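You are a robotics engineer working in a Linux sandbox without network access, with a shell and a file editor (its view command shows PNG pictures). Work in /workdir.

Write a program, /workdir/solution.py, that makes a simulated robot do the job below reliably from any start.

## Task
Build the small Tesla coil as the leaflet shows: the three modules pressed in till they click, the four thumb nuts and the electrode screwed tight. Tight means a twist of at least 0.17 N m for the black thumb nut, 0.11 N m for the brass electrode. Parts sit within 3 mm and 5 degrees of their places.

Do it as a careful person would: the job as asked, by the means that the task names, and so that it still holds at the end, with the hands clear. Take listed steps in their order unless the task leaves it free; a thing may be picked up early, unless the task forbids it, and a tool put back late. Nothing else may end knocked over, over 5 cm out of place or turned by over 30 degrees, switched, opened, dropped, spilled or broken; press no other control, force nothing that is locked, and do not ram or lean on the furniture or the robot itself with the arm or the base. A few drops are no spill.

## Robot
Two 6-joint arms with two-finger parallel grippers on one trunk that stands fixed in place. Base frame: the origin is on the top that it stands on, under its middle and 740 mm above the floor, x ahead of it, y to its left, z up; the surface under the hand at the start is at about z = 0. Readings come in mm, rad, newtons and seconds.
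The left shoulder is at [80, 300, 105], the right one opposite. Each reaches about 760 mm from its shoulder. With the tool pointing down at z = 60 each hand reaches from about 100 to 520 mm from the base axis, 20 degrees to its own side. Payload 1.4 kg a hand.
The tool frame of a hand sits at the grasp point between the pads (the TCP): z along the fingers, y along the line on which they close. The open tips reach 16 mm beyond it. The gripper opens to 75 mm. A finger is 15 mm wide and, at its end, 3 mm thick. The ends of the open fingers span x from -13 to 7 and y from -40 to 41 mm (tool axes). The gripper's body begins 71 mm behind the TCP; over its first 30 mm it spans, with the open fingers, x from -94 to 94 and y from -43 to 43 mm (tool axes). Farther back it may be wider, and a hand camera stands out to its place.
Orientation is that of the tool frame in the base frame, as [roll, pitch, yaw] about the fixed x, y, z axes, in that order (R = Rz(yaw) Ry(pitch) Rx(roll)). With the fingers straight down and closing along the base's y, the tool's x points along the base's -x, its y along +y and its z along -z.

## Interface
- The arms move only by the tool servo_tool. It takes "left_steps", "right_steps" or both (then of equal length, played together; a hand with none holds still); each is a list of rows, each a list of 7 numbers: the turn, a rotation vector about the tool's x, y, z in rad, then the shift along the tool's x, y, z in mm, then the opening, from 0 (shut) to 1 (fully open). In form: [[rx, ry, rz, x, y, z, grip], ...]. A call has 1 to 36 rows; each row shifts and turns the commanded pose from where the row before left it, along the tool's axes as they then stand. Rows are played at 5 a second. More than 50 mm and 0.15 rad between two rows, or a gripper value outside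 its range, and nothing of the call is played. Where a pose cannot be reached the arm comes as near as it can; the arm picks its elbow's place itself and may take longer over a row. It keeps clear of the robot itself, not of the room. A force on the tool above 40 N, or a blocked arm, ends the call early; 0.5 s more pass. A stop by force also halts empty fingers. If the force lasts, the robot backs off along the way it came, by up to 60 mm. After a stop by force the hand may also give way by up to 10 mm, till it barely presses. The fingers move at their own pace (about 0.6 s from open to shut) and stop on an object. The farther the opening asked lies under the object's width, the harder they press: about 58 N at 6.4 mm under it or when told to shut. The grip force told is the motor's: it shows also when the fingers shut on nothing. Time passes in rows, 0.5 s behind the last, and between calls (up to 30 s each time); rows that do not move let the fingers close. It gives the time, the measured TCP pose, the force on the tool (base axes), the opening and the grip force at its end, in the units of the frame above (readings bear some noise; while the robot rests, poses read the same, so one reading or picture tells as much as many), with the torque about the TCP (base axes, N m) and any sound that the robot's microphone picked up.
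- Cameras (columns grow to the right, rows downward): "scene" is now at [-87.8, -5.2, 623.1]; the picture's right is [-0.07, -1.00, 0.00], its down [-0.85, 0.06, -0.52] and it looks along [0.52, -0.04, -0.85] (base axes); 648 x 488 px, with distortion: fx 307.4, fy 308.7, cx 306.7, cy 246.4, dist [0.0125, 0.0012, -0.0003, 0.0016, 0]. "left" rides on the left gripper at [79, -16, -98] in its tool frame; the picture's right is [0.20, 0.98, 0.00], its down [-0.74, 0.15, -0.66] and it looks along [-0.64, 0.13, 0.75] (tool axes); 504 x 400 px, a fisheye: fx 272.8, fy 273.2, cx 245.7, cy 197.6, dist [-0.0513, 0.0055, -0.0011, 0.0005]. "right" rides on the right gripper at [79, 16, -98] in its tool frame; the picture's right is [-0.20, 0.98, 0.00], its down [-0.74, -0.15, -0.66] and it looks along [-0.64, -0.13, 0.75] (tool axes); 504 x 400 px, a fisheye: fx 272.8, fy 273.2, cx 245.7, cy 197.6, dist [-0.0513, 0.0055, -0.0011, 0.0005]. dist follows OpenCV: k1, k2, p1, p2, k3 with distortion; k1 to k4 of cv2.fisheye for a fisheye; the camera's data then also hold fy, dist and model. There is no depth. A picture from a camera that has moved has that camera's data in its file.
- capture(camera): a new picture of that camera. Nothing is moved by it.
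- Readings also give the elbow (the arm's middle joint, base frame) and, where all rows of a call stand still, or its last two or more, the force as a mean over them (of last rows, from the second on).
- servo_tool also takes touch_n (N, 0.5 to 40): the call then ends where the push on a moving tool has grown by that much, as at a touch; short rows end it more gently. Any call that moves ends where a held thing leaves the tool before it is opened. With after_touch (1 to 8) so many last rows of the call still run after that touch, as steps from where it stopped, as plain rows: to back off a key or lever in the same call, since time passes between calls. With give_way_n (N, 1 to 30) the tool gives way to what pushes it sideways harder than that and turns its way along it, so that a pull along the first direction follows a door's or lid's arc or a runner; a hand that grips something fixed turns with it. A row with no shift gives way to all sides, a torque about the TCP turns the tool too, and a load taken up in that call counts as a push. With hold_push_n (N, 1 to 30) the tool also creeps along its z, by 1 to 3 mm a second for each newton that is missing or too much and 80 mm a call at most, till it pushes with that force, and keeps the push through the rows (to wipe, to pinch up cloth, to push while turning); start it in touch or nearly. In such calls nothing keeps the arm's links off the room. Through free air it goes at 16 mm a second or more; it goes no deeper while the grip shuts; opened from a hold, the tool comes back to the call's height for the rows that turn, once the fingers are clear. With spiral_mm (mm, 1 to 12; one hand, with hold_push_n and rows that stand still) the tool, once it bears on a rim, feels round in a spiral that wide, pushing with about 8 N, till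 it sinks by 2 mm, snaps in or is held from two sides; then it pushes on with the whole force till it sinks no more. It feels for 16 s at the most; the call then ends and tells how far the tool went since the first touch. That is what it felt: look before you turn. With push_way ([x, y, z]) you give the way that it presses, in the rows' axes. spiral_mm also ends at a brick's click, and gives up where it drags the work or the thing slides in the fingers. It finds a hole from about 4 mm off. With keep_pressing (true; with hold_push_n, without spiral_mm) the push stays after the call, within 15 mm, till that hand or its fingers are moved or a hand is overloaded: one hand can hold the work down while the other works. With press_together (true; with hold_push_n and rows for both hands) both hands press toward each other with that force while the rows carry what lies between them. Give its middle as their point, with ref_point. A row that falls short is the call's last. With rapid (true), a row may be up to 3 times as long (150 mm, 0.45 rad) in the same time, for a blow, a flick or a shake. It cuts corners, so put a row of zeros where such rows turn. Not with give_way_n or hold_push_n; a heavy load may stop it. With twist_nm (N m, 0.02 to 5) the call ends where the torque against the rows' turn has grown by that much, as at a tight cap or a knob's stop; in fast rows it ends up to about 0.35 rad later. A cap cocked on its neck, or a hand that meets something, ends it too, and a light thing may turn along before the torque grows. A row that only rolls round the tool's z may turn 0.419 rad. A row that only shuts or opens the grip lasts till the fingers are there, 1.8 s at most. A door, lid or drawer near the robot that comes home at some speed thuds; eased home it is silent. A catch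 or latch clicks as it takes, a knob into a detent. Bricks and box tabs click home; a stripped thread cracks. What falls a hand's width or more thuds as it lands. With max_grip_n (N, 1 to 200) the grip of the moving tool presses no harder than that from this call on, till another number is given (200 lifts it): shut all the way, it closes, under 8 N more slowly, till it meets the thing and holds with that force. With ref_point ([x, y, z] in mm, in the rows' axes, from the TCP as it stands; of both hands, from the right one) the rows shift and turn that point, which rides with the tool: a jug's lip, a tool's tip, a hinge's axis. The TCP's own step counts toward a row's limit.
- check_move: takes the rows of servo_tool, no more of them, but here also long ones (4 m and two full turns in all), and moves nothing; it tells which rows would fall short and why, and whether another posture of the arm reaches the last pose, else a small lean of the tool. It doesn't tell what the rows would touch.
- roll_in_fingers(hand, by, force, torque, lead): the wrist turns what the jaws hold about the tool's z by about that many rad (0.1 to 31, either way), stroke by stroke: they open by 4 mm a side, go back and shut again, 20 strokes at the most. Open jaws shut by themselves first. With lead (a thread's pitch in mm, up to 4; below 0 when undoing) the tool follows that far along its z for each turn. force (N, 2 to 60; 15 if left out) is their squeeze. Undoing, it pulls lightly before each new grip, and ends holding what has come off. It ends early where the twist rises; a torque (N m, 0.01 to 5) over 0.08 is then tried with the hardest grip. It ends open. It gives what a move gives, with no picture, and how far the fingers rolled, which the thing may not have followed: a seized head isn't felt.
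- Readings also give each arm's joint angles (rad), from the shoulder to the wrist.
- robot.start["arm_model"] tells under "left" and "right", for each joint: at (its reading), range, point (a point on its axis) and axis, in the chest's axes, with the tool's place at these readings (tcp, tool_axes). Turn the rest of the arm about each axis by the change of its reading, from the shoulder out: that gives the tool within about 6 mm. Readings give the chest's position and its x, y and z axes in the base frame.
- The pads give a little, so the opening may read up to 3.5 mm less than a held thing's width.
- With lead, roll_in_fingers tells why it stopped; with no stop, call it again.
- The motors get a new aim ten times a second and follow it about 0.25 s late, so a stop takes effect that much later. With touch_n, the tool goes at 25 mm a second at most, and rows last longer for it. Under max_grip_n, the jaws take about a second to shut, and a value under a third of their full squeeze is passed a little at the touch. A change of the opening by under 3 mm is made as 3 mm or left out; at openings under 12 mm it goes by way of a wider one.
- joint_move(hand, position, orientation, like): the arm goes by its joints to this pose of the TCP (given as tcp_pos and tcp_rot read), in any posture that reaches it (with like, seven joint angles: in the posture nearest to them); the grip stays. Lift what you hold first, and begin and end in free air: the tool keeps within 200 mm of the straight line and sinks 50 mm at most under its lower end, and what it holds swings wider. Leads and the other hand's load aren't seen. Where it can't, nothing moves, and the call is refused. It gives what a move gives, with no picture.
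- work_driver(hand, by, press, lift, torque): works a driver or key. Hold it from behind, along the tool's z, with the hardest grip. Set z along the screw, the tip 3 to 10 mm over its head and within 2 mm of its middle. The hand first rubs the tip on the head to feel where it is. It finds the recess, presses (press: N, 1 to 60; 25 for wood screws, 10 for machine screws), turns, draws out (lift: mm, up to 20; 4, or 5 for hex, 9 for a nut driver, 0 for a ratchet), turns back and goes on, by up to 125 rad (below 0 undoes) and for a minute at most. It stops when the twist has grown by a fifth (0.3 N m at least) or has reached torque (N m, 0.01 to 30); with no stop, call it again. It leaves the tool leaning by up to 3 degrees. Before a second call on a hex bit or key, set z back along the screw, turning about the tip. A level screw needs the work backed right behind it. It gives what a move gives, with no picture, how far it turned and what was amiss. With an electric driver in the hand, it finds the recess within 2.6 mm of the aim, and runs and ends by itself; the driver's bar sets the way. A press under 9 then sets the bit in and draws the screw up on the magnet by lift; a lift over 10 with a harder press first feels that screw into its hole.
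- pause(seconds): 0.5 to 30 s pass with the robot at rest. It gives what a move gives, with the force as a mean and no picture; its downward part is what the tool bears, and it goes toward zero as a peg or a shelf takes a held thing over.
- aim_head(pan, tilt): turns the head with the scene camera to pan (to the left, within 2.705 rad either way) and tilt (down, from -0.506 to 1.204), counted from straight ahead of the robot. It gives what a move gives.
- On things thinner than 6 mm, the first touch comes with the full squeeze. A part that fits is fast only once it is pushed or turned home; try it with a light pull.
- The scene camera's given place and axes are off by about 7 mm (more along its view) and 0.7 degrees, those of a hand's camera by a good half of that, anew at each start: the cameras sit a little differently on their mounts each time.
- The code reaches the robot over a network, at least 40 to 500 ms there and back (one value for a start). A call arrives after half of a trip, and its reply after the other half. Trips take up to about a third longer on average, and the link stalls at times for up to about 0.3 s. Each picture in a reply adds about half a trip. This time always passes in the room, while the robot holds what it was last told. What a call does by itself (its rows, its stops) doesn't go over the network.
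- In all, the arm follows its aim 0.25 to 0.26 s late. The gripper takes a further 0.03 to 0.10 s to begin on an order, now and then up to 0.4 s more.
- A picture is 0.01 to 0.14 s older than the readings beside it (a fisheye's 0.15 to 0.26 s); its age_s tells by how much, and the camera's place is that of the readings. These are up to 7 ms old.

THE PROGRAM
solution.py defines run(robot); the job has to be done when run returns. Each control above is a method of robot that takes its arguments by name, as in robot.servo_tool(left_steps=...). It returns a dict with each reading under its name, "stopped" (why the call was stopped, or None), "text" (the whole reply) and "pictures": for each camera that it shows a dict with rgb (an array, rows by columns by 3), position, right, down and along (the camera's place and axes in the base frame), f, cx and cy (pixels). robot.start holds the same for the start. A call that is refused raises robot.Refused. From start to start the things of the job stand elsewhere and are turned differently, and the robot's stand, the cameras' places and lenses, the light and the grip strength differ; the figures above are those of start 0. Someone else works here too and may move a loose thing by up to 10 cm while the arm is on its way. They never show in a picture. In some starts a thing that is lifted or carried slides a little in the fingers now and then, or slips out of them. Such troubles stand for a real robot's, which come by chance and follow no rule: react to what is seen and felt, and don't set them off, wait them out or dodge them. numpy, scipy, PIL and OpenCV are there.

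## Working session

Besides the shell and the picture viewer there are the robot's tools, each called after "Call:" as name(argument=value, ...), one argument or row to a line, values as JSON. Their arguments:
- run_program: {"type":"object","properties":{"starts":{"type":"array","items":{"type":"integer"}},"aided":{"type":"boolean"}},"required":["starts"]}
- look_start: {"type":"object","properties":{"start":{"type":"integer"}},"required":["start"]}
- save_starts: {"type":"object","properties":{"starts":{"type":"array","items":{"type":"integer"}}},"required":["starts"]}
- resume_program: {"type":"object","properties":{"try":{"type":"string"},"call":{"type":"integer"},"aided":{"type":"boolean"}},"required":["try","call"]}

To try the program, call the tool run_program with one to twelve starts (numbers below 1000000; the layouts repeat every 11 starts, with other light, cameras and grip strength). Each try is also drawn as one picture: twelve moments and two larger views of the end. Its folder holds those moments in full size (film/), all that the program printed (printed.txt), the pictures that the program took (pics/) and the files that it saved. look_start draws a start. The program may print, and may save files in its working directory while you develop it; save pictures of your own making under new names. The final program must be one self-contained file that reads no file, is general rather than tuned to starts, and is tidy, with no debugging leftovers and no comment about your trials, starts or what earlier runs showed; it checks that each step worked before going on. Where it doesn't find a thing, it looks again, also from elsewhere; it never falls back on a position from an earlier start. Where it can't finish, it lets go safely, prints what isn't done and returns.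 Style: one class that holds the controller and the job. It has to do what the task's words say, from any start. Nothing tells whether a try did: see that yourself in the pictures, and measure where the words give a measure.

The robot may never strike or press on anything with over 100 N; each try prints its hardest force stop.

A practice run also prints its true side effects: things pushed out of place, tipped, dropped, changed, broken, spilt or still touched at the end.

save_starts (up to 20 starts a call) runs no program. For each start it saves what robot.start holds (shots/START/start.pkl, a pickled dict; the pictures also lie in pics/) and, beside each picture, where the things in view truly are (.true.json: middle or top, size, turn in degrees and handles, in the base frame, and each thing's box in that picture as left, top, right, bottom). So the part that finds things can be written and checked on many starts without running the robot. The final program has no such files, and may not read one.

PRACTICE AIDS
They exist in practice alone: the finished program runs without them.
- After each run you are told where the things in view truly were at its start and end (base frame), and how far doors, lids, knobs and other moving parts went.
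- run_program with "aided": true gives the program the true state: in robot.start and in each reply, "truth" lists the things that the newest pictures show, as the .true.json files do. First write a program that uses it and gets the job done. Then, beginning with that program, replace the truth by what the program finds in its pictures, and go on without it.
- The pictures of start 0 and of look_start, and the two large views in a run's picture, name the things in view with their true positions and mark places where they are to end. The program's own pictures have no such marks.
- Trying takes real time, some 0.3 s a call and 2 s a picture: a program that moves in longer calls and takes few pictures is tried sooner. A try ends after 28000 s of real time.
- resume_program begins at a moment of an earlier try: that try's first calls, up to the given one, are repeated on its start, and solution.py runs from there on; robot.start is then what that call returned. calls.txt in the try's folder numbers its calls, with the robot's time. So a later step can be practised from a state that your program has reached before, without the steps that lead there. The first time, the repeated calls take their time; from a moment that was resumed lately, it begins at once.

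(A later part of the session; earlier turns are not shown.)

```bash
cd /workdir; cat dev/src/c_filter.py
```

```text
# An arm's errors: a shift and a turn at each joint, the joints' sag under gravity, and a passing wobble of the tool.
JOINT_ERRORS = np.array([(1.5, 1.5, 1.0, 0.012, 0.015, 0.02)] + [(0.6, 0.6, 0.8, 0.003, 0.003, 0.003)] * 5)
JOINT_ERRORS[np.arange(1, 6), 3 + np.array(JOINT_AXES[1:])] = 0.015, 0.015, 0.03, 0.05, 0.06
SAG = np.array([0.001, 0.002, 0.002, 0.008, 0.008, 0.001])
WOBBLE = np.array([1.0, 1.0, 1.0, 0.004, 0.004, 0.004])
LINK_WEIGHTS = (14.0, 10.0, 7.0, 9.0)
SLIDE = np.array([4.0, 0.3, 4.0, 0.01, 0.12, 0.01])  # how far a thing may slide and tilt between the pads


class CoilBuilder:
    """The controller and the job. A step that does not go as planned raises RuntimeError and is tried afresh."""

    def __init__(self, robot):
        self.robot = robot
        self.readings = dict(robot.start)
        chest = np.array(robot.start["chest position"])
        self.arms = {hand: read_arm(robot.start["arm_model"][hand], chest) for hand in HANDS}
        self.covariance = np.zeros((0, 0))
        self.things, self.surveyed = {}, False
        self.barred, self.inspected = [], []  # postures that the robot refused; spots at which a lost thing was not
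        for hand, side in zip(HANDS, (1, -1)):
            arm = self.arms[hand]
            arm.errors = np.zeros(48)
            arm.slot = self.new_slot(np.r_[JOINT_ERRORS.ravel(), SAG, WOBBLE])
            arm.opening, arm.held, arm.bulk, arm.outlooks = FULL_OPENING, None, wrist_and_camera(side), 0
            arm.fingers = fingers(self.readings[hand + "_width"])
            mount = inverse(self.reading(hand)) @ make_view(robot.start["pictures"][hand]).pose
            self.add(hand + " camera", None, hand, mount, (3.5, 3.5, 3.5, 0.005, 0.005, 0.005))
            self.add(hand + " fingers", None, hand, np.eye(4), np.zeros(6))
        view = make_view(robot.start["pictures"]["scene"])
        self.add("scene camera", None, None, view.pose, (5, 5, 5, 0.008, 0.008, 0.008))
        self.table = table_area(view)
        (_, right), (far, _) = self.table  # it stands in a corner of the room
        self.walls = shape(box(far + 50, 0, 0, 900, 100, 2000, UNSEEN), box(300, right - 50, 0, 900, 1400, 100, UNSEEN))
        for name in NAMES:
            self.add(name, kind_of(name), None, np.eye(4), np.zeros(6))
            self.things[name].lost = True
        for k, seat in enumerate(STORE):
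            self.add(f"insulator {k + 1}", seat.kind, seat.parent, seat.local, (0.4, 0.4, 0.1, 0.004, 0.004, 0))

    # ------------------------------------------------------------ what is where

    def new_slot(self, sigmas):
        size = len(self.covariance)
        self.covariance = np.pad(self.covariance, (0, len(sigmas)))
        self.covariance[size:, size:] = np.diag(np.square(sigmas))
        return slice(size, size + len(sigmas))

    def add(self, name, kind_name, parent, local, sigmas):
        """Enters a thing, or enters it afresh, with its pose in the frame of its parent (None: the room)."""
        slot = self.things[name].slot if name in self.things else self.new_slot(sigmas)
        self.covariance[slot, :], self.covariance[:, slot] = 0, 0
        self.covariance[slot, slot] = np.diag(np.square(sigmas))
        self.things[name] = SimpleNamespace(kind=kind_name, parent=parent, local=local, slot=slot, lost=False, step=None,
                                            done=False, turns=0.0)

    def loosen(self, name, sigmas):
        """Allows for a thing having moved a little."""
        slot = self.things[name].slot
        self.covariance[slot, slot] += np.diag(np.square(sigmas))

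    def hand_over(self, name, parent):
        """Lets a thing ride with another parent from now on, and keeps what is known of its pose."""
        thing = self.things[name]
        pose, above = self.pose(name), self.pose(parent)
        change = np.kron(np.eye(2), above[:3, :3].T) @ self.relative_slope(name, parent)
        transfer = np.eye(len(self.covariance))
        transfer[thing.slot] = change
        self.covariance = transfer @ self.covariance @ transfer.T
        thing.parent, thing.local = parent, inverse(above) @ pose

    def reading(self, hand):
        turn = Rotation.from_euler("xyz", self.readings[hand + "_tcp_rot"]).as_rotvec()
        return frame(self.readings[hand + "_tcp_pos"], turn)

    def arm_error(self, hand, reading):
        """The transform from a tool pose as read to the true one, and its slope by the arm's errors."""
        arm = self.arms[hand]
        links = arm_links(arm, arm_angles(arm, reading))
        places = [link[:3, 3] for link in links]
        masses = ((places[1] + places[2]) / 2, (places[2] + places[3]) / 2, places[3], carry(reading, (-44, 0, -110)))
        error, slope = np.eye(4), np.zeros((6, 48))
        for j, link in enumerate(links[:6] + [reading]):
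            turn = link[:3, :3]
            lever = np.block([[turn, cross_matrix(link[:3, 3]) @ turn], [np.zeros((3, 3)), turn]])
            own = slice(6 * j, 6 * j + 6) if j < 6 else slice(42, 48)
            step, slope[:, own] = arm.errors[own].copy(), lever
            if j < 6:
                moment = sum(weight * (mass - places[j]) for weight, mass, last in zip(LINK_WEIGHTS, masses, (1, 2, 3, 5))
                             if last >= j) / 1000
                torque = turn[:, JOINT_AXES[j]] @ (-moment[1], moment[0], 0)
                step[3 + JOINT_AXES[j]] += arm.errors[36 + j] * torque
                slope[:, 36 + j] = lever[:, 3 + JOINT_AXES[j]] * torque
            error = error @ link @ frame(step[:3], step[3:]) @ inverse(link)
        return error, slope

    def reading_for(self, hand, pose):
        """What the arm reads when its tool truly has this pose."""
        reading = pose
        for _ in range(3):
            reading = inverse(self.arm_error(hand, reading)[0]) @ pose
        return reading

    def pose(self, name):
        if name is None:
            return np.eye(4)
        if name in HANDS:
            arm = self.arms[name]
            key = (*self.readings[name + "_tcp_pos"], *self.readings[name + "_tcp_rot"], *arm.errors)
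            if getattr(arm, "key", None) != key:
                arm.key, (error, arm.slope) = key, self.arm_error(name, self.reading(name))
                arm.pose = error @ self.reading(name)
            return arm.pose
        return self.pose(self.things[name].parent) @ self.things[name].local

    def slope(self, name):
        """How a thing moves (as a twist about the room's origin) with each unknown of the filter."""
        if name is None or name in HANDS:
            slope = np.zeros((6, len(self.covariance)))
            if name:
                self.pose(name)
                slope[:, self.arms[name].slot] = self.arms[name].slope
            return slope
        thing = self.things[name]
        slope, turn = self.slope(thing.parent), self.pose(thing.parent)[:3, :3]
        slope[:, thing.slot] += np.block([[turn, cross_matrix(self.pose(name)[:3, 3]) @ turn], [np.zeros((3, 3)), turn]])
        return slope

    def relative_slope(self, name, other):
        """The same for the step (as nudge takes it) by which a thing moves against another."""
        slope = self.slope(name) - self.slope(other)
        slope[:3] -= cross_matrix(self.pose(name)[:3, 3]) @ slope[3:]
        return slope

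    def learn(self, slope, matrix, vector, floor):
        """Takes in evidence on slope @ unknowns, given as an information matrix and vector, plus noise floor."""
        lever = self.covariance @ slope.T
        mixer = np.linalg.inv(np.eye(len(vector)) + matrix @ (slope @ lever + np.diag(np.square(floor))))
        change = lever @ mixer @ vector
        self.covariance -= lever @ mixer @ matrix @ lever.T
        self.covariance = (self.covariance + self.covariance.T) / 2
        for arm in self.arms.values():
            arm.errors += change[arm.slot]
        for thing in self.things.values():
            thing.local = nudge(thing.local, change[thing.slot])

    def let_wobble(self, hand, travelled):
        """The passing part of an arm's error is the less known the farther the arm has gone."""
        arm, kept = self.arms[hand], np.exp(-travelled / 200)
        slot = slice(arm.slot.stop - 6, arm.slot.stop)
        arm.errors[42:] *= kept
        self.covariance[slot, :] *= kept
        self.covariance[:, slot] *= kept
        self.covariance[slot, slot] += np.diag((1 - kept * kept) * WOBBLE ** 2)

    # ------------------------------------------------------------ seeing

    def bottom(self, name):
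        """The thing on the table or in a hand on which this one stands, or itself."""
        parent = self.things[name].parent
        return self.bottom(parent) if parent in NAMES else name

    def parts(self, kind_name=None):
        """The names of the things whose places are known."""
        return [name for name in NAMES if kind_name in (None, kind_of(name))
                and not self.things[name].lost and not self.things[self.bottom(name)].lost]

    def has_heading(self, name):
        """Whether it shows how a thing is turned about the vertical."""
        return bool(KINDS[kind_of(name)].turn or self.pose(name)[2, 2] < 0.95)

    def pile(self, name):
        """The solids of a thing and of all that stands on it."""
        above = [other for other, thing in self.things.items() if thing.parent == name and not thing.lost]
        return [*self.body(name).solids] + [placed(solid, self.things[other].local) for other in above for solid in self.pile(other)]

    def body(self, name):
        thing = self.things[name]
        return KINDS[thing.kind].body if thing.kind else self.arms[thing.parent].fingers

    def arm_bodies(self, hand, angles=None):
        """An arm's column and links, without the hand, as (shape, pose)."""
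        arm = self.arms[hand]
        links = arm_links(arm, arm_angles(arm, self.reading(hand)) if angles is None else angles)
        return [(COLUMN, frame(arm.foot * (1, 1, 0))), (UPPER_ARM, links[1]), (FOREARM, links[2]), (WRIST, links[3])]

    def scene(self, camera):
        """All that stands in a camera's view, as (shape, pose), and the names of its first entries."""
        names = [hand + " fingers" for hand in HANDS] + self.parts()
        scene = [(self.body(name), self.pose(name)) for name in names] + [(MAST, np.eye(4))]
        for hand in HANDS:
            arm = self.arm_bodies(hand) + [(self.arms[hand].bulk, self.pose(hand))]
            scene += arm[:1] if hand == camera else arm
        return scene, names

    def capture(self, camera):
        view = make_view(self.robot.capture(camera=camera)["pictures"][camera])
        if camera in HANDS:  # the fingers are not to be taken for dark things
            own = [(self.arms[camera].fingers, self.pose(camera))]
            view.hues[..., 3] *= owners_of(view, self.pose(camera + " camera"), own, 4)[1] < 0
        return view

    def fit(self, view, camera, name, jump=(0,) * 6):
        """Fits one thing to a picture, allowing for a jump of these sigmas; None if it is out of sight."""
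        scene, names = self.scene(camera)
        eye, slope = self.pose(camera + " camera"), self.relative_slope(name, camera + " camera")
        body, pose = scene[names.index(name)]
        pixel = np.linalg.norm(carry(pose, body.middle) - eye[:3, 3]) / view.focal[0]
        floor, moved = pixel * np.r_[0.2, 0.2, 0.2, np.full(3, 0.15 / body.reach)], slope[:, self.things[name].slot] * jump
        fit = fit_body(view, eye, scene, names.index(name), slope @ self.covariance @ slope.T + moved @ moved.T + np.diag(floor ** 2))
        if fit is None or fit.count < 14:
            return None
        fit.slope, fit.floor, fit.good = slope, floor, bool(fit.match > 0.25 and fit.strain < 6)
        return fit

    def sight(self, view, camera, name, wary=False):
        """Learns a thing's pose from a picture; if wary, also where it has slid in the fingers or been pushed aside.

        True: seen; False: not there; None: the picture does not tell.
        """
        fit, parent = self.fit(view, camera, name), self.things[name].parent
        if wary and fit and not (fit.good and fit.match > 0.6) and parent not in NAMES:
            jump = SLIDE if parent else (14, 14, 0, 0, 0, 0.2 * self.has_heading(name))
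            wide = self.fit(view, camera, name, jump)
            gain = wide and wide.match * min(wide.count / fit.count, 1) - fit.match + 2 * (wide.fill - fit.fill)
            if wide and wide.good and wide.match > 0.35 and gain > (0.2 if fit.strain < 6 else -0.05):
                self.loosen(name, jump)
                fit = wide
        if fit and fit.good:
            self.learn(fit.slope, fit.matrix, fit.vector, fit.floor)
        return fit and (fit.good or (None if fit.fill > 0.5 else False))

    def shot(self, view, camera, colour=None):
        """A picture with its clutter; given a colour, that includes what has it and lies on the kit's large parts."""
        eye, (scene, names) = self.pose(camera + " camera"), self.scene(camera)
        bearers = [names.index(name) for name in BEARERS if colour and name in names]
        robot = range(len(names), len(scene)) if self.surveyed else ()
        return Shot(view, eye, scene, clutter_of(view, eye, scene, robot, bearers, colour or TABLE))

    def likely_places(self, shot, spec):
        """Where a patch of a kind's size has its colour and stands apart, as (score, x, y), best first."""
        cell = 4.0
        grid = level_grid(self.table + ((0, 25), (-40, -25)), cell, spec.height)
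        seen = read_at(shot.clutter, project(shot.view, carry(inverse(shot.camera), grid)))
        like = likeness(seen, tint(np.array(spec.colour)), 0.25)
        inner, outer, around = (cv2.GaussianBlur(image, (0, 0), k * spec.radius / cell)
                                for image, k in ((like, 0.55), (like, 1.3), (seen[..., 3], 2.0)))
        score, places = (inner - 0.8 * outer) * (1 - around) ** 2, []
        while len(places) < 5 and score.max() > (places[0][0] / 4 if places else 0.01):
            spot = grid[np.unravel_index(score.argmax(), score.shape)]
            places.append((score.max(), *spot[:2]))
            score[np.linalg.norm(grid - spot, axis=-1) < 1.2 * spec.radius] = 0
        return places

    def candidates(self, shot, kind_name):
        """Poses in which a picture may show a kind of thing standing on the table, as (score, kind, pose)."""
        spec = KINDS[kind_name]
        body = shape(*self.pile(kind_name)) if kind_name in ("rack", "base") else spec.body
        sigmas = np.array([2 + spec.radius / 4, 2 + spec.radius / 4, 0, 0, 0, 0.13 if spec.turn else 0])
        facing = yaw_of(self.pose("base")) if "base" in self.parts() else -np.pi / 2
        yaws = facing + (np.arange(-spec.turn / 2 + 0.17, spec.turn / 2, 0.35) if spec.turn else np.zeros(1))
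        found = []
        for _, x, y in self.likely_places(shot, spec):
            rough = sorted((cover([shot], body, flat(x, y, 0, yaw), sigmas) for yaw in yaws), key=lambda hit: -hit[0])
            for score, pose in rough[:4]:
                if score > 0.2:
                    score, pose = cover([shot], body, pose, sigmas / 2)
                    spread = np.diag(np.minimum(sigmas, 8) ** 2 / 4)
                    fit = fit_body(shot.view, shot.camera, shot.scene + [(body, pose)], len(shot.scene), spread)
                    if fit and fit.count > 8:
                        found.append((score * (0.3 + fit.match), kind_name, nudge(pose, fit.step)))
        return found

    def search(self, view, camera, names):
        """Looks all over a picture for things that stand on the table and enters those that it finds."""
        shot = self.shot(view, camera)
        found = [hit for kind_name in dict.fromkeys(map(kind_of, names)) for hit in self.candidates(shot, kind_name)]
        for score, kind_name, pose in sorted(found, key=lambda hit: -hit[0]):
            spec, (scene, known) = KINDS[kind_name], self.scene(camera)
            name = next((name for name in names if kind_of(name) == kind_name and name not in known), None)
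            if name and score > 0.22 and all(distance_between(spec.body, pose, *other) > (-3 if k < len(known) else 8)
                                             for k, other in enumerate(scene)):
                self.add(name, kind_name, None, pose, (10, 10, 0.1, 0.001, 0.001, 0.1 if spec.turn else 0))
                self.sight(view, camera, name)

    def traces(self, view, camera, name):
        """Where a picture shows something that may be a fallen thing, as (score, spot), likeliest first."""
        spec, found = KINDS[kind_of(name)], []
        shot = self.shot(view, camera, spec.colour)
        eye, bearers = shot.camera[:3, 3], [(self.body(other), self.pose(other)) for other in BEARERS if other in self.parts()]
        for score, x, y in self.likely_places(shot, spec):
            ray = unit(np.array((x, y, spec.height)) - eye)
            floor = max(eye[2] + cast(bearers, eye, ray[None])[0][0] * ray[2], 0)
            spot = eye + ray * (floor + (spec.body.high - spec.body.middle).min() - eye[2]) / ray[2]
            found.append((score / (1 + (np.linalg.norm((spot - self.pose(name)[:3, 3])[:2]) / 250) ** 2), spot))
        return sorted(found, key=lambda trace: -trace[0])

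    def recognise(self, name, shots, spot):
        """Enters a thing if close pictures show it at a spot, whichever way up, level or leaning on something."""
        kind_name, body = kind_of(name), self.body(name)
        floor, play = max(spot[2] - (body.high - body.middle).min(), 0), 1 + KINDS[kind_name].radius / 10
        rough, fine = np.array((2 + 2.5 * play, 2 + 2.5 * play, 2, 0, 0, 0.13)), np.array((play, play, 3, 0.08, 0.08, 0.08))

        def rate(pose, *stages):
            for sigmas in stages:
                pose = cover(shots, body, pose, sigmas)[1]
            match, worth, pose = fit_to_all(shots, body, pose, fine)
            worth += 3 * sum(pin_evidence(shot, body, pose, *PINS[kind_name]) for shot in shots if kind_name in PINS)
            return SimpleNamespace(worth=worth, match=match, pose=pose)

        def leant(pose, angle, way):
            pose = nudge(pose, angle * np.array((0, 0, 0, np.cos(way), np.sin(way), 0)), carry(pose, body.middle))
            return raised(pose, floor - carry(pose, cloud_of(body))[:, 2].min())

        hits = [rate(flat(*spot[:2], floor, yaw) @ rest, rough, fine)
                for rest in rests(kind_name) for yaw in headings(kind_name, rest, np.pi / 9)]
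        for angle in (0.6, 0.25):
            first = max(hits, key=lambda hit: hit.worth)
            if first.match < 0.45:
                hits += [rate(leant(first.pose, angle * min(1, 50 / body.reach), way), rough, 2 * fine, fine)
                         for way in np.arange(0, 6.28, np.pi / 5)]
        best = max(hits, key=lambda hit: hit.worth)
        pose, level = best.pose, levelled(name, best.pose, max(rests(kind_name), key=lambda rest: nearness(name, best.pose, rest)))
        on_table = abs(carry(pose, body.middle)[2] - carry(level, body.middle)[2]) < 4 and pose[2, :3] @ level[2, :3] > 0.992
        if best.match > 0.3 and best.match * cover(shots, body, pose, np.zeros(6))[0] > 0.17:
            self.add(name, kind_name, None, level if on_table else pose, np.zeros(6))
            self.loosen(name, (0, 0, 0.3, 0.005, 0.005, 0) if on_table else (0, 0, 1.5, 0.04, 0.04, 0))
            self.doubt(name, 3)

    def search_leaflet(self, view):
        """Finds the leaflet by its foot and lower sides, where paper borders on the table's green."""
        along, up = np.linspace(-195, 195, 14), np.linspace(10, 110, 7)
        inner, outer = (np.vstack([np.c_[along, np.full((14, 2), foot)]] + [np.c_[0 * up + x, 0.36 * up - 96, up] for x in (-side, side)])
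                        for foot, side in (((-93, 8), 202), ((-106, 0), 218)))
        green = greenness(cv2.blur(view.rgb, (3, 3))).astype(np.float32)
        best, to_camera = flat(580, 0, 0, -np.pi / 2), inverse(self.pose("scene camera"))
        for scale, count in ((1, 9000), (0.25, 2000), (0.06, 1000)):
            poses = nudged_many(best, np.random.default_rng(0).normal(size=(count, 6)) * scale * (70, 140, 0, 0, 0, 0.25))
            inside, outside = (read_at(green, project(view, carry_many(to_camera @ poses, points)))[..., 0] for points in (inner, outer))
            score = (outside * (1 - inside)).mean(1)
            best = poses[score.argmax()]
        if score.max() > 0.5:
            self.add("leaflet", "leaflet", None, best, (6, 6, 0.1, 0.001, 0.001, 0.03))

    def study(self, view, camera, *names):
        """Learns from the named things in a picture and from some that are near. Tells for each what sight tells."""
        eye = self.pose(camera + " camera")[:3, 3]
        marks = [name for name in self.parts() if name not in (*names, "leaflet", "bridge") and self.things[name].parent not in HANDS]
        marks.sort(key=lambda name: np.linalg.norm(self.pose(name)[:3, 3] - eye) / np.sqrt(self.body(name).reach))
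        if not self.arms[camera].held:
            self.sight(view, camera, camera + " fingers")
        return {name: self.sight(view, camera, name, name in names) for name in (*names, *marks[:6])}

    def look(self, hand, *names):
        return self.study(self.capture(hand), hand, *names)
```

```bash
cd /workdir; cat dev/src/d_motion.py; sed -n 320,356p dev/src/a_vis.py
```

```text
    # ------------------------------------------------------------ moving

    def command(self, control, **arguments):
        """Calls the robot and keeps its readings."""
        before = {hand: self.reading(hand) for hand in HANDS}
        reply = getattr(self.robot, control)(**arguments)
        self.readings.update(reply)
        for hand in HANDS:
            self.let_wobble(hand, span(gap(self.reading(hand), before[hand])))
            self.arms[hand].fingers = fingers(round(self.readings[hand + "_width"], 1))
            name = self.arms[hand].held
            if name and self.readings[hand + "_width"] < self.arms[hand].held_width / 2:
                self.arms[hand].held = None
                self.hand_over(name, None)
                self.things[name].lost = True
                raise RuntimeError(f"the {name} slipped out of the fingers")
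        return reply

    def rows(self, hand, readings, pace):
        """Servo rows that lead through the given readings by at most pace mm each."""
        rows, last = [], self.reading(hand)
        for reading in readings:
            origin, step = last, gap(reading, last)
            count = int(max(np.linalg.norm(step[:3]) / pace, np.linalg.norm(step[3:]) * 330 / pace)) + 1
            for k in range(1, count + 1):
                pose = nudge(origin, step * k / count)
                local, last = inverse(last) @ pose, pose
                rows.append([*map(float, turn_of(local)), *map(float, local[:3, 3]), self.arms[hand].opening / FULL_OPENING])
        return rows

    def follow(self, hand, readings, pace=40.0, opening=None, **options):
        """Sets a hand's opening, if one is given, and moves it through the readings; ends early where the robot stops."""
        rows = []
        if opening is not None:
            self.arms[hand].opening = float(np.clip(opening, 0, FULL_OPENING))
            rows = [[0.0] * 6 + [self.arms[hand].opening / FULL_OPENING]]
        rows += self.rows(hand, readings, pace)
        for first in range(0, len(rows), 36):
            reply = self.command("servo_tool", **{hand + "_steps": rows[first:first + 36]}, **options)
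            if reply["stopped"]:
                break
        return reply

    def glide(self, hand, pose, pace=20.0, **options):
        """Moves the tool straight to a true pose."""
        return self.follow(hand, [self.reading_for(hand, pose)], pace, **options)

    def settle(self, hand, pose, tolerance, run_up=(), **options):
        """Glides to a true pose, by way of some heights over it, and corrects what friction leaves of the way."""
        for _ in range(3):
            if span(gap(pose, self.pose(hand)) * (1, 1, 0.4, 0.3, 0.3, 0.3)) < tolerance:
                return
            reply = self.follow(hand, [self.reading_for(hand, raised(pose, height)) for height in (*run_up, 0)], 15.0, **options)
            if reply["stopped"]:
                raise RuntimeError(f"the {hand} hand met something")
            if any("out of reach" in key for key in reply) and span(gap(pose, self.pose(hand))) > 4:
                self.barred.append((hand, self.angles(hand, pose)))
                raise RuntimeError(f"the {hand} hand cannot reach there")

    def check_grip(self, hand, name, width):
        if abs(self.readings[hand + "_width"] - width + 1.5) > 4:
            raise RuntimeError(f"the fingers missed the {name}")

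    def angles(self, hand, pose=None):
        """The joint angles as read now, or for a true tool pose."""
        return arm_angles(self.arms[hand], self.reading(hand) if pose is None else self.reading_for(hand, pose))

    def obstacles(self, hand, leave_out=None, parked=False):
        """All that a hand must keep clear of, as (shape, pose, extra distance); the other hand as it is, or parked."""
        other = HANDS[hand == "left"]
        tool = self.rest_pose(other) if parked else self.pose(other)
        robot = self.arm_bodies(other, self.angles(other, tool)) + [(self.arms[other].bulk, tool)]
        things = [(self.body(name), self.pose(name), 10 * (name == "secondary" and not self.things[name].parent))
                  for name in self.parts() if name not in (leave_out, self.arms[hand].held)]
        fixed = [(MAST, np.eye(4), 5), (self.walls, np.eye(4), 10)]
        return things + fixed + [(self.arms[other].fingers, tool, 0)] + [(*body, 20) for body in robot]

    def clearance(self, hand, angles, obstacles, opening, load=None):
        """The least distances of an arm at these angles from anything and from itself; a load is (shape, pose in the tool)."""
        reading = arm_links(self.arms[hand], angles)[-1]
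        tool = self.arm_error(hand, reading)[0] @ reading
        column, upper, *links = self.arm_bodies(hand, angles)
        front = [(fingers(round(opening)), tool), (self.arms[hand].bulk, tool)] + ([(load[0], tool @ load[1])] if load else [])
        least = from_itself = min(distance_between(*body, *own, 60) for body in front for own in (column, upper))
        middles = np.array([carry(pose, body.middle) for body, pose, _ in obstacles])
        reaches = np.array([body.reach + extra for body, _, extra in obstacles])
        for body, pose in front + links + [upper]:
            for k in np.flatnonzero(np.linalg.norm(middles - carry(pose, body.middle), axis=1) - reaches - body.reach < least):
                other, other_pose, extra = obstacles[k]
                least = min(least, distance_between(body, pose, other, other_pose, max(least, 0) + extra) - extra)
        return least, from_itself

    def travel(self, hand, pose):
        """Takes the tool to a true pose through free air: briskly where there is a wide way, else slowly."""
        for margin, pace in ((24, 35.0 if self.arms[hand].held else 45.0), (11, 18.0)):
            way = self.find_way(hand, self.angles(hand), self.angles(hand, pose), margin)
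            if way:
                if self.follow(hand, way, pace)["stopped"] or span(gap(pose, self.pose(hand))) > 25:
                    raise RuntimeError(f"the {hand} hand did not get through")
                return
        raise RuntimeError(f"the {hand} hand has no free way")

    def find_way(self, hand, start, end, margin):
        """The readings along a short way between two postures that keeps a margin, less near its ends; or None."""
        arm, obstacles = self.arms[hand], self.obstacles(hand) + [(TABLE_TOP, np.eye(4), 0)]
        load = (self.body(arm.held), self.things[arm.held].local) if arm.held else None
        opening = self.readings[hand + "_width"] if arm.held else max(self.readings[hand + "_width"], arm.opening)
        ends = [(arm_links(arm, angles)[-1], self.clearance(hand, angles, obstacles, opening, load)[0]) for angles in (start, end)]
        postures = np.array([start, end, *detours(arm, start, end)])

        @cache
        def free(*angles):
            reading = arm_links(arm, angles)[-1]
            needed = min(margin, *[room - 2 + span(gap(reading, at)) * margin / 160 for at, room in ends])
            return self.clearance(hand, np.array(angles), obstacles, opening, load)[0] >= needed

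        def leg(first, second):
            count = int(np.abs((postures[second] - postures[first]) * JOINT_LEVERS).sum() / (margin + 8)) + 2
            return np.linspace(postures[first], postures[second], count)[1:]

        costs, random = np.linalg.norm((postures[:, None] - postures) * JOINT_LEVERS, axis=2) + 25, np.random.default_rng(0)
        for _ in range(600):
            before, way = dijkstra(costs, indices=1, return_predecessors=True)[1], [0]
            if before[0] < 0:
                break
            while way[-1] != 1:
                way.append(before[way[-1]])
            blocked = [k for k in way[1:-1] if not free(*postures[k])]
            costs[blocked], costs[:, blocked] = np.inf, np.inf
            for pair in () if blocked else zip(way, way[1:]):
                if not all(free(*angles) for angles in random.permutation(leg(*pair))):
                    costs[pair] = costs[pair[::-1]] = np.inf
                    costs[list(pair)] += 8
                    break
            else:
                if not blocked:
                    return thinned([[arm_links(arm, angles)[-1] for angles in leg(*pair)] for pair in zip(way, way[1:])])
        return None

    def rest_pose(self, hand, place=RESTS[0]):
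        x, y, z, yaw, lean = place
        side = 1 if hand == "left" else -1
        return flat(x, side * y, z) @ tool_turn(side * yaw, lean)

    def park(self, hand, place=RESTS[0]):
        if span(gap(self.rest_pose(hand, place), self.pose(hand))) > 45:
            self.travel(hand, self.rest_pose(hand, place))

def level_grid(area, cell, height):
    """Points a cell apart over an area, which is given by its lowest and its highest x and y."""
    xs, ys = (np.arange(low, high, cell) for low, high in area.T)
    return np.stack([*np.meshgrid(xs, ys, indexing="ij"), np.full((len(xs), len(ys)), height)], -1)


def table_area(view):
    """How far the table's green reaches in a picture from above."""
    grid = level_grid(np.array([(-40, -1000), (900, 1000)]), 4.0, 0.0)
    green = np.uint8(greenness(read_at(view.rgb, project(view, carry(inverse(view.pose), grid)))) > 0.5)
    points = grid[cv2.morphologyEx(green, cv2.MORPH_OPEN, np.ones((7, 7))) > 0, :2]
    return np.array([points.min(0), points.max(0)])


def in_picture(view, pixels, margin=3):
    height, width = view.rgb.shape[:2]
    inside = ((pixels >= margin) & (pixels < (width - 1 - margin, height - 1 - margin))).all(-1)
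    if view.fisheye:
        inside &= np.linalg.norm((pixels - view.centre) / view.focal, axis=-1) < 0.97
    return inside


def read_at(image, pixels):
    grid = pixels.reshape(-1, pixels.shape[-2], 2).astype(np.float32)
    image = np.atleast_3d(image)
    values = [cv2.remap(image[..., k:k + 4], grid, None, cv2.INTER_LINEAR) for k in range(0, image.shape[2], 4)]
    return np.dstack(values).reshape(*pixels.shape[:-1], -1)


def contrast(step, level):
    """A colour step against the local level, with a change of hue counting more than one of brightness."""
    relative = 150 * step / (level + 25)
    return 1.6 * (relative - 0.6 * relative.mean(-1, keepdims=True))


def slopes(view, blur):
```

```bash
cd /workdir; cat dev/src/e_job.py
```

```text
    # ------------------------------------------------------------ finding the kit

    def raise_hands(self):
        """Lifts both hands from where they start to where they hide little."""
        rows = {}
        for hand in HANDS:
            start = self.reading(hand)
            up = flat(*start[:3, 3] + (0, 0, 70)) @ tool_turn(0, 0.35)
            way = [raised(start, 15), up, self.rest_pose(hand, (280, 300, 300, 0, 0.8)), self.rest_pose(hand)]
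            rows[hand + "_steps"] = self.rows(hand, way, 35.0)
        longest = max(map(len, rows.values()))
        self.command("servo_tool", **{key: steps + [[0.0] * 6 + [1.0]] * (longest - len(steps)) for key, steps in rows.items()})

    def missing(self):
        return [name for name in NAMES if self.things[name].lost]

    def enter(self, name, seat, spin=0.0):
        """Enters a thing as resting on a seat."""
        self.add(name, seat.kind, seat.parent, seat.local @ flat(0, 0, seat.thread, spin), (0.3, 0.3, 1.5, 0.004, 0.004, 0.004))
        self.things[name].step, self.things[name].done = seat.step, not seat.twist

    def search_seat(self, view, camera, name, seat):
        """Looks whether a lost thing rests on a seat. A module that has not clicked there counts as loose."""
        if all(np.linalg.norm(self.offset(other, seat)) > 9 for other in self.parts(seat.kind)):
            before = self.things[name]
            self.enter(name, seat._replace(step=before.step) if seat.kind in SOCKETS else seat)
            self.loosen(name, (0, 0, seat.thread, 0, 0, 0))
            fit = self.fit(view, camera, name)
            if not (fit and fit.good and fit.match > 0.33):
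                self.things[name] = before

    def search_missing(self, view, camera):
        """Seeks in a picture all that has no known place: on the seat that is next, on the rack and on the table.

        What was lost during the job may have toppled, so a hand goes to look closely at any trace of it.
        """
        if "leaflet" in self.missing() and camera == "scene":
            self.search_leaflet(view)
        for seat in self.to_do()[:1] + STORE:
            name = next((name for name in self.missing() if kind_of(name) == seat.kind), None)
            if name and seat.parent in self.parts():
                self.search_seat(view, camera, name, seat)
        for kinds in (("base", "deck", "rack"), ("toroid", "secondary", "primary"), (*SOCKETS, "insulator", "electrode", "collar", "nut")):
            names = [name for name in self.missing() if kind_of(name) in kinds and not (self.surveyed and kind_of(name) in TOPPLES)]
            if names:
                self.search(view, camera, names)
        fallen = [name for name in self.missing() if self.surveyed and KINDS[kind_of(name)].widths]
        for name, spot in [(name, spot) for name in fallen for spot in self.traces(view, camera, name)[:3]]:
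            if name in self.missing() and all(other != name or np.linalg.norm(spot - at) > 20 for other, at in self.inspected):
                self.inspected.append((name, spot))
                self.attempt(self.inspect, name, spot)

    def survey(self):
        """Finds what is missing: with the head's camera, the hands moved out of its way, then with the hands' own.

        A hand's first looks at the kit also tell how far off its readings are.
        """
        self.inspected = []
        for place in RESTS:
            if self.missing():
                for hand in HANDS:
                    self.park(hand, place)
                self.search_missing(self.capture("scene"), "scene")
        for (hand, arm), outlook in product(self.arms.items(), OUTLOOKS):
            if not arm.held and (arm.outlooks < 2 or set(self.missing()) - {"leaflet"}):
                self.attempt(self.look_out, hand, *outlook)
        self.surveyed = True

    def look_out(self, hand, swing, roll):
        """Looks over the table with a hand's camera, from as low as is safe."""
        arm, side = self.arms[hand], 1 if hand == "left" else -1
        self.park(HANDS[hand == "left"])
        for (height, lean), out in product(((150, 0), (195, 0.2), (240, 0.4))[2 * ("secondary" in self.missing()):], (240, 200, 280)):
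            pose = flat(*arm.foot[:2], height, side * swing) @ flat(out, 0) @ tool_turn(0, lean) @ flat(0, 0, 0, -side * roll)
            angles = self.angles(hand, pose)
            if joint_room(arm, angles) > 0.04 and self.clearance(hand, angles, self.obstacles(hand), arm.opening)[0] > 35:
                self.travel(hand, pose)
                view, arm.outlooks = self.capture(hand), arm.outlooks + 1
                self.study(view, hand)
                return self.search_missing(view, hand)

    def viewpoints(self, spot, distance):
        """A hand and two poses, well apart, from which its camera sees a spot."""
        options = []
        for hand, lean, yaw in product(HANDS, (0, 0.35, 0.7), np.arange(0, 6.28, np.pi / 6)):
            pose = frame(spot) @ tool_turn(yaw, lean) @ flat(0, 0, -distance)
            room = joint_room(self.arms[hand], self.angles(hand, pose))
            if room > 0.04 and not self.arms[hand].held:
                options.append((lean + 0.1 / room, hand, pose, carry(pose, self.things[hand + " camera"].local[:3, 3])))
        things, chosen = [(self.body(name), self.pose(name)) for name in self.parts()], []
        for _, hand, pose, eye in sorted(options, key=lambda option: option[0]):
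            if chosen and (hand != chosen[0][0] or np.linalg.norm(eye - chosen[0][2]) < 100):
                continue
            if cast(things, eye, unit(spot - eye)[None])[0][0] > np.linalg.norm(spot - eye) - 10 and min(self.clearance(
                    hand, self.angles(hand, pose), self.obstacles(hand, parked=True), FULL_OPENING)) > 15:
                chosen.append((hand, pose, eye))
        return [choice[:2] for choice in chosen[:2]]

    def inspect(self, name, spot):
        """Looks closely from two sides whether a lost thing is at a spot."""
        shots = []
        for hand, pose in self.viewpoints(spot, 50 + self.body(name).reach):
            self.park(HANDS[hand == "left"])
            self.travel(hand, pose)
            view = self.capture(hand)
            self.study(view, hand)
            shots.append(self.shot(view, hand, KINDS[kind_of(name)].colour))
        if shots:
            self.recognise(name, shots, spot)

    def check_table(self):
        """Looks whether the things on the table still stand where they stood, and enters anew those that are elsewhere."""
        view = self.capture("scene")
        for name in self.parts():
            thing = self.things[name]
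            fit = thing.parent is None and name != "leaflet" and self.fit(view, "scene", name)
            if fit and not fit.good and fit.fill < 0.5:
                thing.lost = True
                self.search(view, "scene", [name])
                thing.lost = False

    def confirm(self, hand, name, *others):
        """Looks at a thing. If it is not where it was, it counts as lost; so does its whole pile, if none of that is seen."""
        seen = self.look(hand, name, *others)
        firm = any(seen[other] for other in seen if self.bottom(other) == self.bottom(name))
        if seen[name] is False and not (firm and name == self.bottom(name)):
            self.things[name if firm else self.bottom(name)].lost = True
            raise RuntimeError(f"the {name} is not where it was")

    def doubt(self, name, distance):
        """Allows for a thing having been pushed over the table."""
        name = self.bottom(name)
        turn = distance / (30 + self.body(name).reach) if self.has_heading(name) else 0
        self.loosen(name, (distance, distance, 0, 0, 0, turn))

    # ------------------------------------------------------------ choosing hands and grips

    def holds(self, hand, grip, poses, rise):
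        """Those of a thing's poses at which a hand's joints allow this grip, as (cost, pose), cheapest first."""
        arm, found = self.arms[hand], []
        for pose in poses:
            tool = pose @ grip.tool
            if tool[2, 2] < -0.4 and joint_room(arm, arm_angles(arm, tool)) > -0.1 and all(
                    carry(tool, body.corners)[..., 2].min() > least for body, least in ((fingers(grip.opening), 2), (arm.bulk, 5))):
                low, high = (self.angles(hand, raised(tool, height)) for height in (0, rise))
                room = min(joint_room(arm, low), joint_room(arm, high))
                if room > 0.03 and all(other != hand or np.abs(low - angles).max() > 0.15 for other, angles in self.barred):
                    found.append((0.03 / room + 0.15 * abs(low[5]) + 0.5 * abs(low[4]), pose))
        return sorted(found, key=lambda hold: hold[0])

    def best_hold(self, hand, name, grip, holds, rise):
        """The cheapest of the holds that leaves room for the hand on its way down."""
        obstacles, best = self.obstacles(hand, name, parked=True), (np.inf, None)
        for cost, pose in holds:
            if cost >= best[0]:
                break
            rooms = np.full(2, np.inf)
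            for height in (0, rise / 2, rise):
                if rooms[0] > 1:
                    angles = self.angles(hand, raised(pose @ grip.tool, height))
                    rooms = np.minimum(rooms, self.clearance(hand, angles, obstacles, grip.width + 16))
            cost += 3 / rooms[0] + max(20 - rooms[1], 0) / 5 if rooms[0] > 1 else np.inf
            if cost < best[0]:
                best = (cost, pose)
        return best

    def plan(self, name, source, goals, entry=0):
        """The best hand and grip to take a thing from a pose to one of some others, or None."""
        rise = KINDS[kind_of(name)].rise + (0 if upright(source) else 12)
        rises, options, best = (rise, max(rise, entry + HOVER)), [], None
        for hand, grip in product(HANDS, (grips if upright(source) else slanting_grips)(kind_of(name))):
            takes = self.holds(hand, grip, alike(name, source), rises[0])
            puts = self.holds(hand, grip, goals, rises[1]) if takes else []
            if puts:
                options.append((grip.cost + takes[0][0] + puts[0][0], hand, grip, takes, puts))
        for least, hand, grip, takes, puts in sorted(options, key=lambda option: option[0]):
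            if best and least >= best.cost:
                break
            take = self.best_hold(hand, name, grip, takes, rises[0])
            put = self.best_hold(hand, name, grip, puts, rises[1]) if take[0] < np.inf else take
            if grip.cost + take[0] + put[0] < (best.cost if best else np.inf):
                best = SimpleNamespace(cost=grip.cost + take[0] + put[0], name=name, hand=hand, grip=grip, take=take[1],
                                       put=put[1], rise=rises[0])
        return best

    def plan_seating(self, name, seat, source=None):
        return self.plan(name, self.pose(name) if source is None else source, alike(name, self.seat_pose(seat)), seat.entry)

    def room_for(self, name, pose):
        """How far a thing would be from all else on the table."""
        others = [(self.body(other), self.pose(other)) for other in self.parts() if other != name]
        others += [self.arm_bodies(hand)[0] for hand in HANDS]
        return min(distance_between(self.body(name), pose, *other, 60) for other in others)

    def free_places(self, name, goal):
        """Free places for a thing on the table, those first that the hands reach well on its way to a goal."""
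        source, places = self.pose(name), []
        for x, y in product(range(140, 440, 30), range(-360, 361, 30)):
            pose = flat(x, y, 0, yaw_of(goal))
            room = self.room_for(name, pose)
            reaches = [[np.linalg.norm(at[:2, 3] - self.arms[hand].foot[:2]) for at in (source, goal, pose)] for hand in HANDS]
            strain = sum(max(abs(min(reaches, key=lambda reach: reach[end])[2] - 270), 80) for end in (0, 1))
            if room > 20:
                places.append((strain + 2000 / room + np.linalg.norm(pose[:3, 3] - source[:3, 3]) / 10, pose))
        return [pose for _, pose in sorted(places, key=lambda place: place[0])]

    def ways_to_rest(self, name, place, rest):
        """The poses in which a thing has room to rest so at a place."""
        poses = [place @ flat(0, 0, 0, yaw) @ rest for yaw in np.arange(0, 6.28, np.pi / 6)]
        return [pose @ flat(0, 0, 0, spin) for pose in poses if upright(rest) or self.room_for(name, pose) > 20
                for spin in ((0,) if upright(rest) else (0, np.pi))]

    def plan_stopover(self, name, seat):
        """The plan to set a thing on a place of the table from which it can be taken to its seat, or None."""
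        best = (np.inf, None)
        for tried, pose in enumerate(self.free_places(name, self.seat_pose(seat))[:30]):
            first = self.plan(name, self.pose(name), alike(name, pose))
            second = first and self.plan_seating(name, seat, pose)
            if second and first.cost + second.cost < best[0]:
                best = (first.cost + second.cost, first)
            if best[0] < 3 + tried / 2:
                break
        return best[1]

    def plan_righting(self, name, seat):
        """The plan to stand a toppled thing up on the table, or else to lay it so that this can be done next; or None."""
        steep = [grip for grip in slanting_grips(kind_of(name)) if -0.75 < grip.tool[2, 2] < -0.65]

        def handy(pose):
            return any(cost < 1 and self.best_hold(hand, name, grip, [(cost, at)], HOVER)[0] < 2 for hand, grip in product(HANDS, steep)
                       for cost, at in self.holds(hand, grip, alike(name, pose), 2 * HOVER))

        places = self.free_places(name, self.seat_pose(seat))
        for rest, first in product(rests(kind_of(name))[:3], (0, 24)):
            goals = [pose for place in places[first:first + 24:3] for pose in self.ways_to_rest(name, place, rest)]
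            plan = self.plan(name, self.pose(name), goals if upright(rest) else list(filter(handy, goals)))
            if plan:
                return plan
        return None

    # ------------------------------------------------------------ taking and placing

    def take(self, plan):
        """Goes to a thing, looking on the way down, grips it and lifts it."""
        name, hand, grip, arm = plan.name, plan.hand, plan.grip, self.arms[plan.hand]

        def aim(height):
            return raised(spun_like(name, self.pose(name), plan.take) @ grip.tool, height)

        self.park(HANDS[hand == "left"])
        arm.opening = grip.opening
        self.travel(hand, aim(plan.rise))
        for height, tolerance, doubt in ((plan.rise - HOVER + 8, 2.5, 3.0), (0, 1.8, 1.0), (0, 1.2, 0.5)):
            self.doubt(name, doubt)
            self.confirm(hand, name)
            if np.linalg.norm(gap(aim(0), self.pose(hand))[:2]) > (25 if height else 12):
                raise RuntimeError(f"the {name} has been moved")
            self.settle(hand, aim(height), tolerance, touch_n=15)
        thing = self.things[name]
        thing.local = thing.local @ inverse(self.pose(name)) @ spun_like(name, self.pose(name), plan.take)
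        self.follow(hand, [], opening=0, max_grip_n=200)
        thing.lost = True  # unless the fingers have it
        self.check_grip(hand, name, grip.width)
        thing.lost, arm.held, arm.held_width = False, name, grip.width
        self.hand_over(name, hand)
        self.centre_in_fingers(name, grip)
        self.glide(hand, raised(self.pose(hand), plan.rise))

    def centre_in_fingers(self, name, grip):
        """The pads have pushed a thing to their middle and turned it parallel to them."""
        thing = self.things[name]
        step = gap(inverse(grip.tool), thing.local)
        thing.local = nudge(thing.local, step * (0, 0, 0, 1, 0, 1), np.zeros(3))
        thing.local[1, 3] = inverse(grip.tool)[1, 3]
        self.loosen(name, (0.4, 0.6, 0.4, 0.005, 0.01, 0.005))

    def seat_pose(self, seat):
        return self.pose(seat.parent) @ seat.local

    def offset(self, name, seat):
        """Where a thing's foot is from its seat, in the axes of the seat's parent."""
        return (inverse(self.pose(seat.parent)) @ self.pose(name) - seat.local)[:3, 3]

    def over_seat(self, name, seat, model, height):
        """The tool's pose that holds a thing so far over the mouth of its seat."""
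        up = (seat.entry + height) * self.pose(seat.parent)[:3, 2]
        return frame(up) @ spun_like(name, self.seat_pose(seat), model) @ inverse(self.things[name].local)

    def line_up(self, hand, seat, model):
        """Brings the held thing by sight from over its seat to just short of it.

        Each move ends downward, so that the joints' friction does not take the hand aside when it goes on down.
        """
        name = self.arms[hand].held
        for height, tolerance, doubt in ((8, 2.0, 1.0), (3, 1.0, 0.3), (3, 0.9, 0.2)):
            self.loosen(name, doubt * np.array((1, 0.3, 1, 0.003, 0.02, 0.003)))
            if seat.parent:
                self.doubt(seat.parent, doubt)
                self.confirm(hand, seat.parent, name)
            else:
                self.look(hand, name)
            self.settle(hand, self.over_seat(name, seat, model, height), tolerance, run_up=(7, 6, 3))

    def press(self, hand, force, rows=3, **options):
        """Pushes straight down with a force."""
        way = [float(v) for v in -self.pose(hand)[2, :3]]
        still = [[0.0] * 6 + [self.arms[hand].opening / FULL_OPENING]] * rows
        return self.command("servo_tool", **{hand + "_steps": still}, hold_push_n=force, push_way=way, **options)

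    def ease(self, hand):
        """Takes the strain out of an arm that bears on something: a stop at a touch sets its aim to where it is."""
        self.glide(hand, raised(self.pose(hand), -3), 1.0, touch_n=0.5)

    def lower(self, hand, seat):
        """Lowers the held thing onto its seat, feeling round where it lands on the rim. Tells whether it got there."""
        name, clicks = self.arms[hand].held, seat.parent and seat.kind in SOCKETS

        def height():
            return self.offset(name, seat)[2] - seat.thread

        for _ in range(3):
            before = height()
            self.press(hand, 3, min(int(before / 3) + 4, 36))
            if height() > before - 3 or height() < 3.5:
                break
        heard = ""
        if seat.parent and height() > 4:
            reply = self.press(hand, 28 if clicks else 10, spiral_mm=3)
            heard = reply.get("heard") or ""
            if not reply["stopped"]:
                self.ease(hand)
        if clicks and "snap" not in heard and height() < 4.5:
            heard = self.press(hand, 30, 10).get("heard") or ""
            self.press(hand, 1, 5)
        return "snap" in heard if clicks else height() < 4

    def let_go(self, hand, seat):
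        """Leaves the held thing on its seat, lifts the hand and looks whether the thing stays."""
        name, self.arms[hand].held = self.arms[hand].held, None
        if seat.parent:
            self.enter(name, seat, yaw_of(spun_like(name, np.eye(4), inverse(self.seat_pose(seat)) @ self.pose(name))))
        else:
            self.add(name, seat.kind, None, levelled(name, self.pose(name), seat.local), (0, 0, 0.1, 0.001, 0.001, 0))
            self.doubt(name, 2)
        rise = max(KINDS[seat.kind].rise, seat.entry - seat.thread - KINDS[seat.kind].tips + HOVER) + 12 * (not seat.parent)
        self.glide(hand, raised(self.pose(hand), rise), opening=self.readings[hand + "_width"] + 15)
        self.confirm(hand, name)
        if seat.parent and self.offset(name, seat)[2] > seat.thread + 3.5:
            self.things[name].step = None
            raise RuntimeError(f"the {name} is not all the way down")

    def place(self, hand, seat, model):
        """Carries the held thing to a seat or a place on the table, where it is to stand like the model."""
        name = self.arms[hand].held
        self.travel(hand, self.over_seat(name, seat, model, HOVER))
        for _ in range(3):
            self.line_up(hand, seat, model)
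            if self.lower(hand, seat):
                return self.let_go(hand, seat)
            self.glide(hand, self.over_seat(name, seat, model, 15))
            self.loosen(name, SLIDE / 2)
        raise RuntimeError(f"the {name} does not go in")

    def put_down(self, hand):
        """Sets what a hand holds on a free place of the table, upright if it can."""
        name = self.arms[hand].held
        grip = Grip(inverse(self.things[name].local), self.arms[hand].held_width, self.arms[hand].held_width, 0)
        self.park(HANDS[hand == "left"])
        for rest, place in product(rests(kind_of(name)), self.free_places(name, self.rest_pose(hand))[:60]):
            cost, pose = self.best_hold(hand, name, grip, self.holds(hand, grip, self.ways_to_rest(name, place, rest), HOVER), HOVER)
            if cost < 4:
                return self.place(hand, Seat(kind_of(name), None, pose, 0), pose)
        raise RuntimeError(f"there is no place to set the {name} down")

    def on_seat(self, seat):
        """The thing that has been put on a seat, or None."""
        return next((name for name in self.parts(seat.kind) if self.things[name].step == seat.step), None)

    def next_move(self, seat):
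        """The plan that brings a thing nearer to a seat, and where it sets it down: on the seat, or on the table if
        it has toppled or no one hand can do it."""
        loose = [name for name in self.parts(seat.kind) if self.things[name].step is None]
        if not loose or seat.parent not in self.parts():
            raise RuntimeError(f"the {seat.parent if loose else seat.kind} is not to be seen")
        loose.sort(key=lambda name: np.linalg.norm(self.offset(name, seat)))
        standing = [name for name in loose if upright(self.pose(name))]
        toppled = [name for name in loose if name not in standing]
        for planner, names in ((self.plan_righting, toppled), (self.plan_seating, standing), (self.plan_stopover, standing)):
            for name in names:
                if plan := planner(name, seat):
                    return plan, seat if planner == self.plan_seating else Seat(seat.kind, None, plan.put, 0)
        raise RuntimeError(f"no hand can take a {seat.kind} to its place")

    def fill(self, seat):
        """Puts a thing on a seat."""
        for _ in range(5):
            self.check_table()
            plan, goal = self.next_move(seat)
            self.take(plan)
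            self.place(plan.hand, goal, plan.put)
            if goal is seat:
                return
        raise RuntimeError(f"the {seat.kind} does not get to its place")
```

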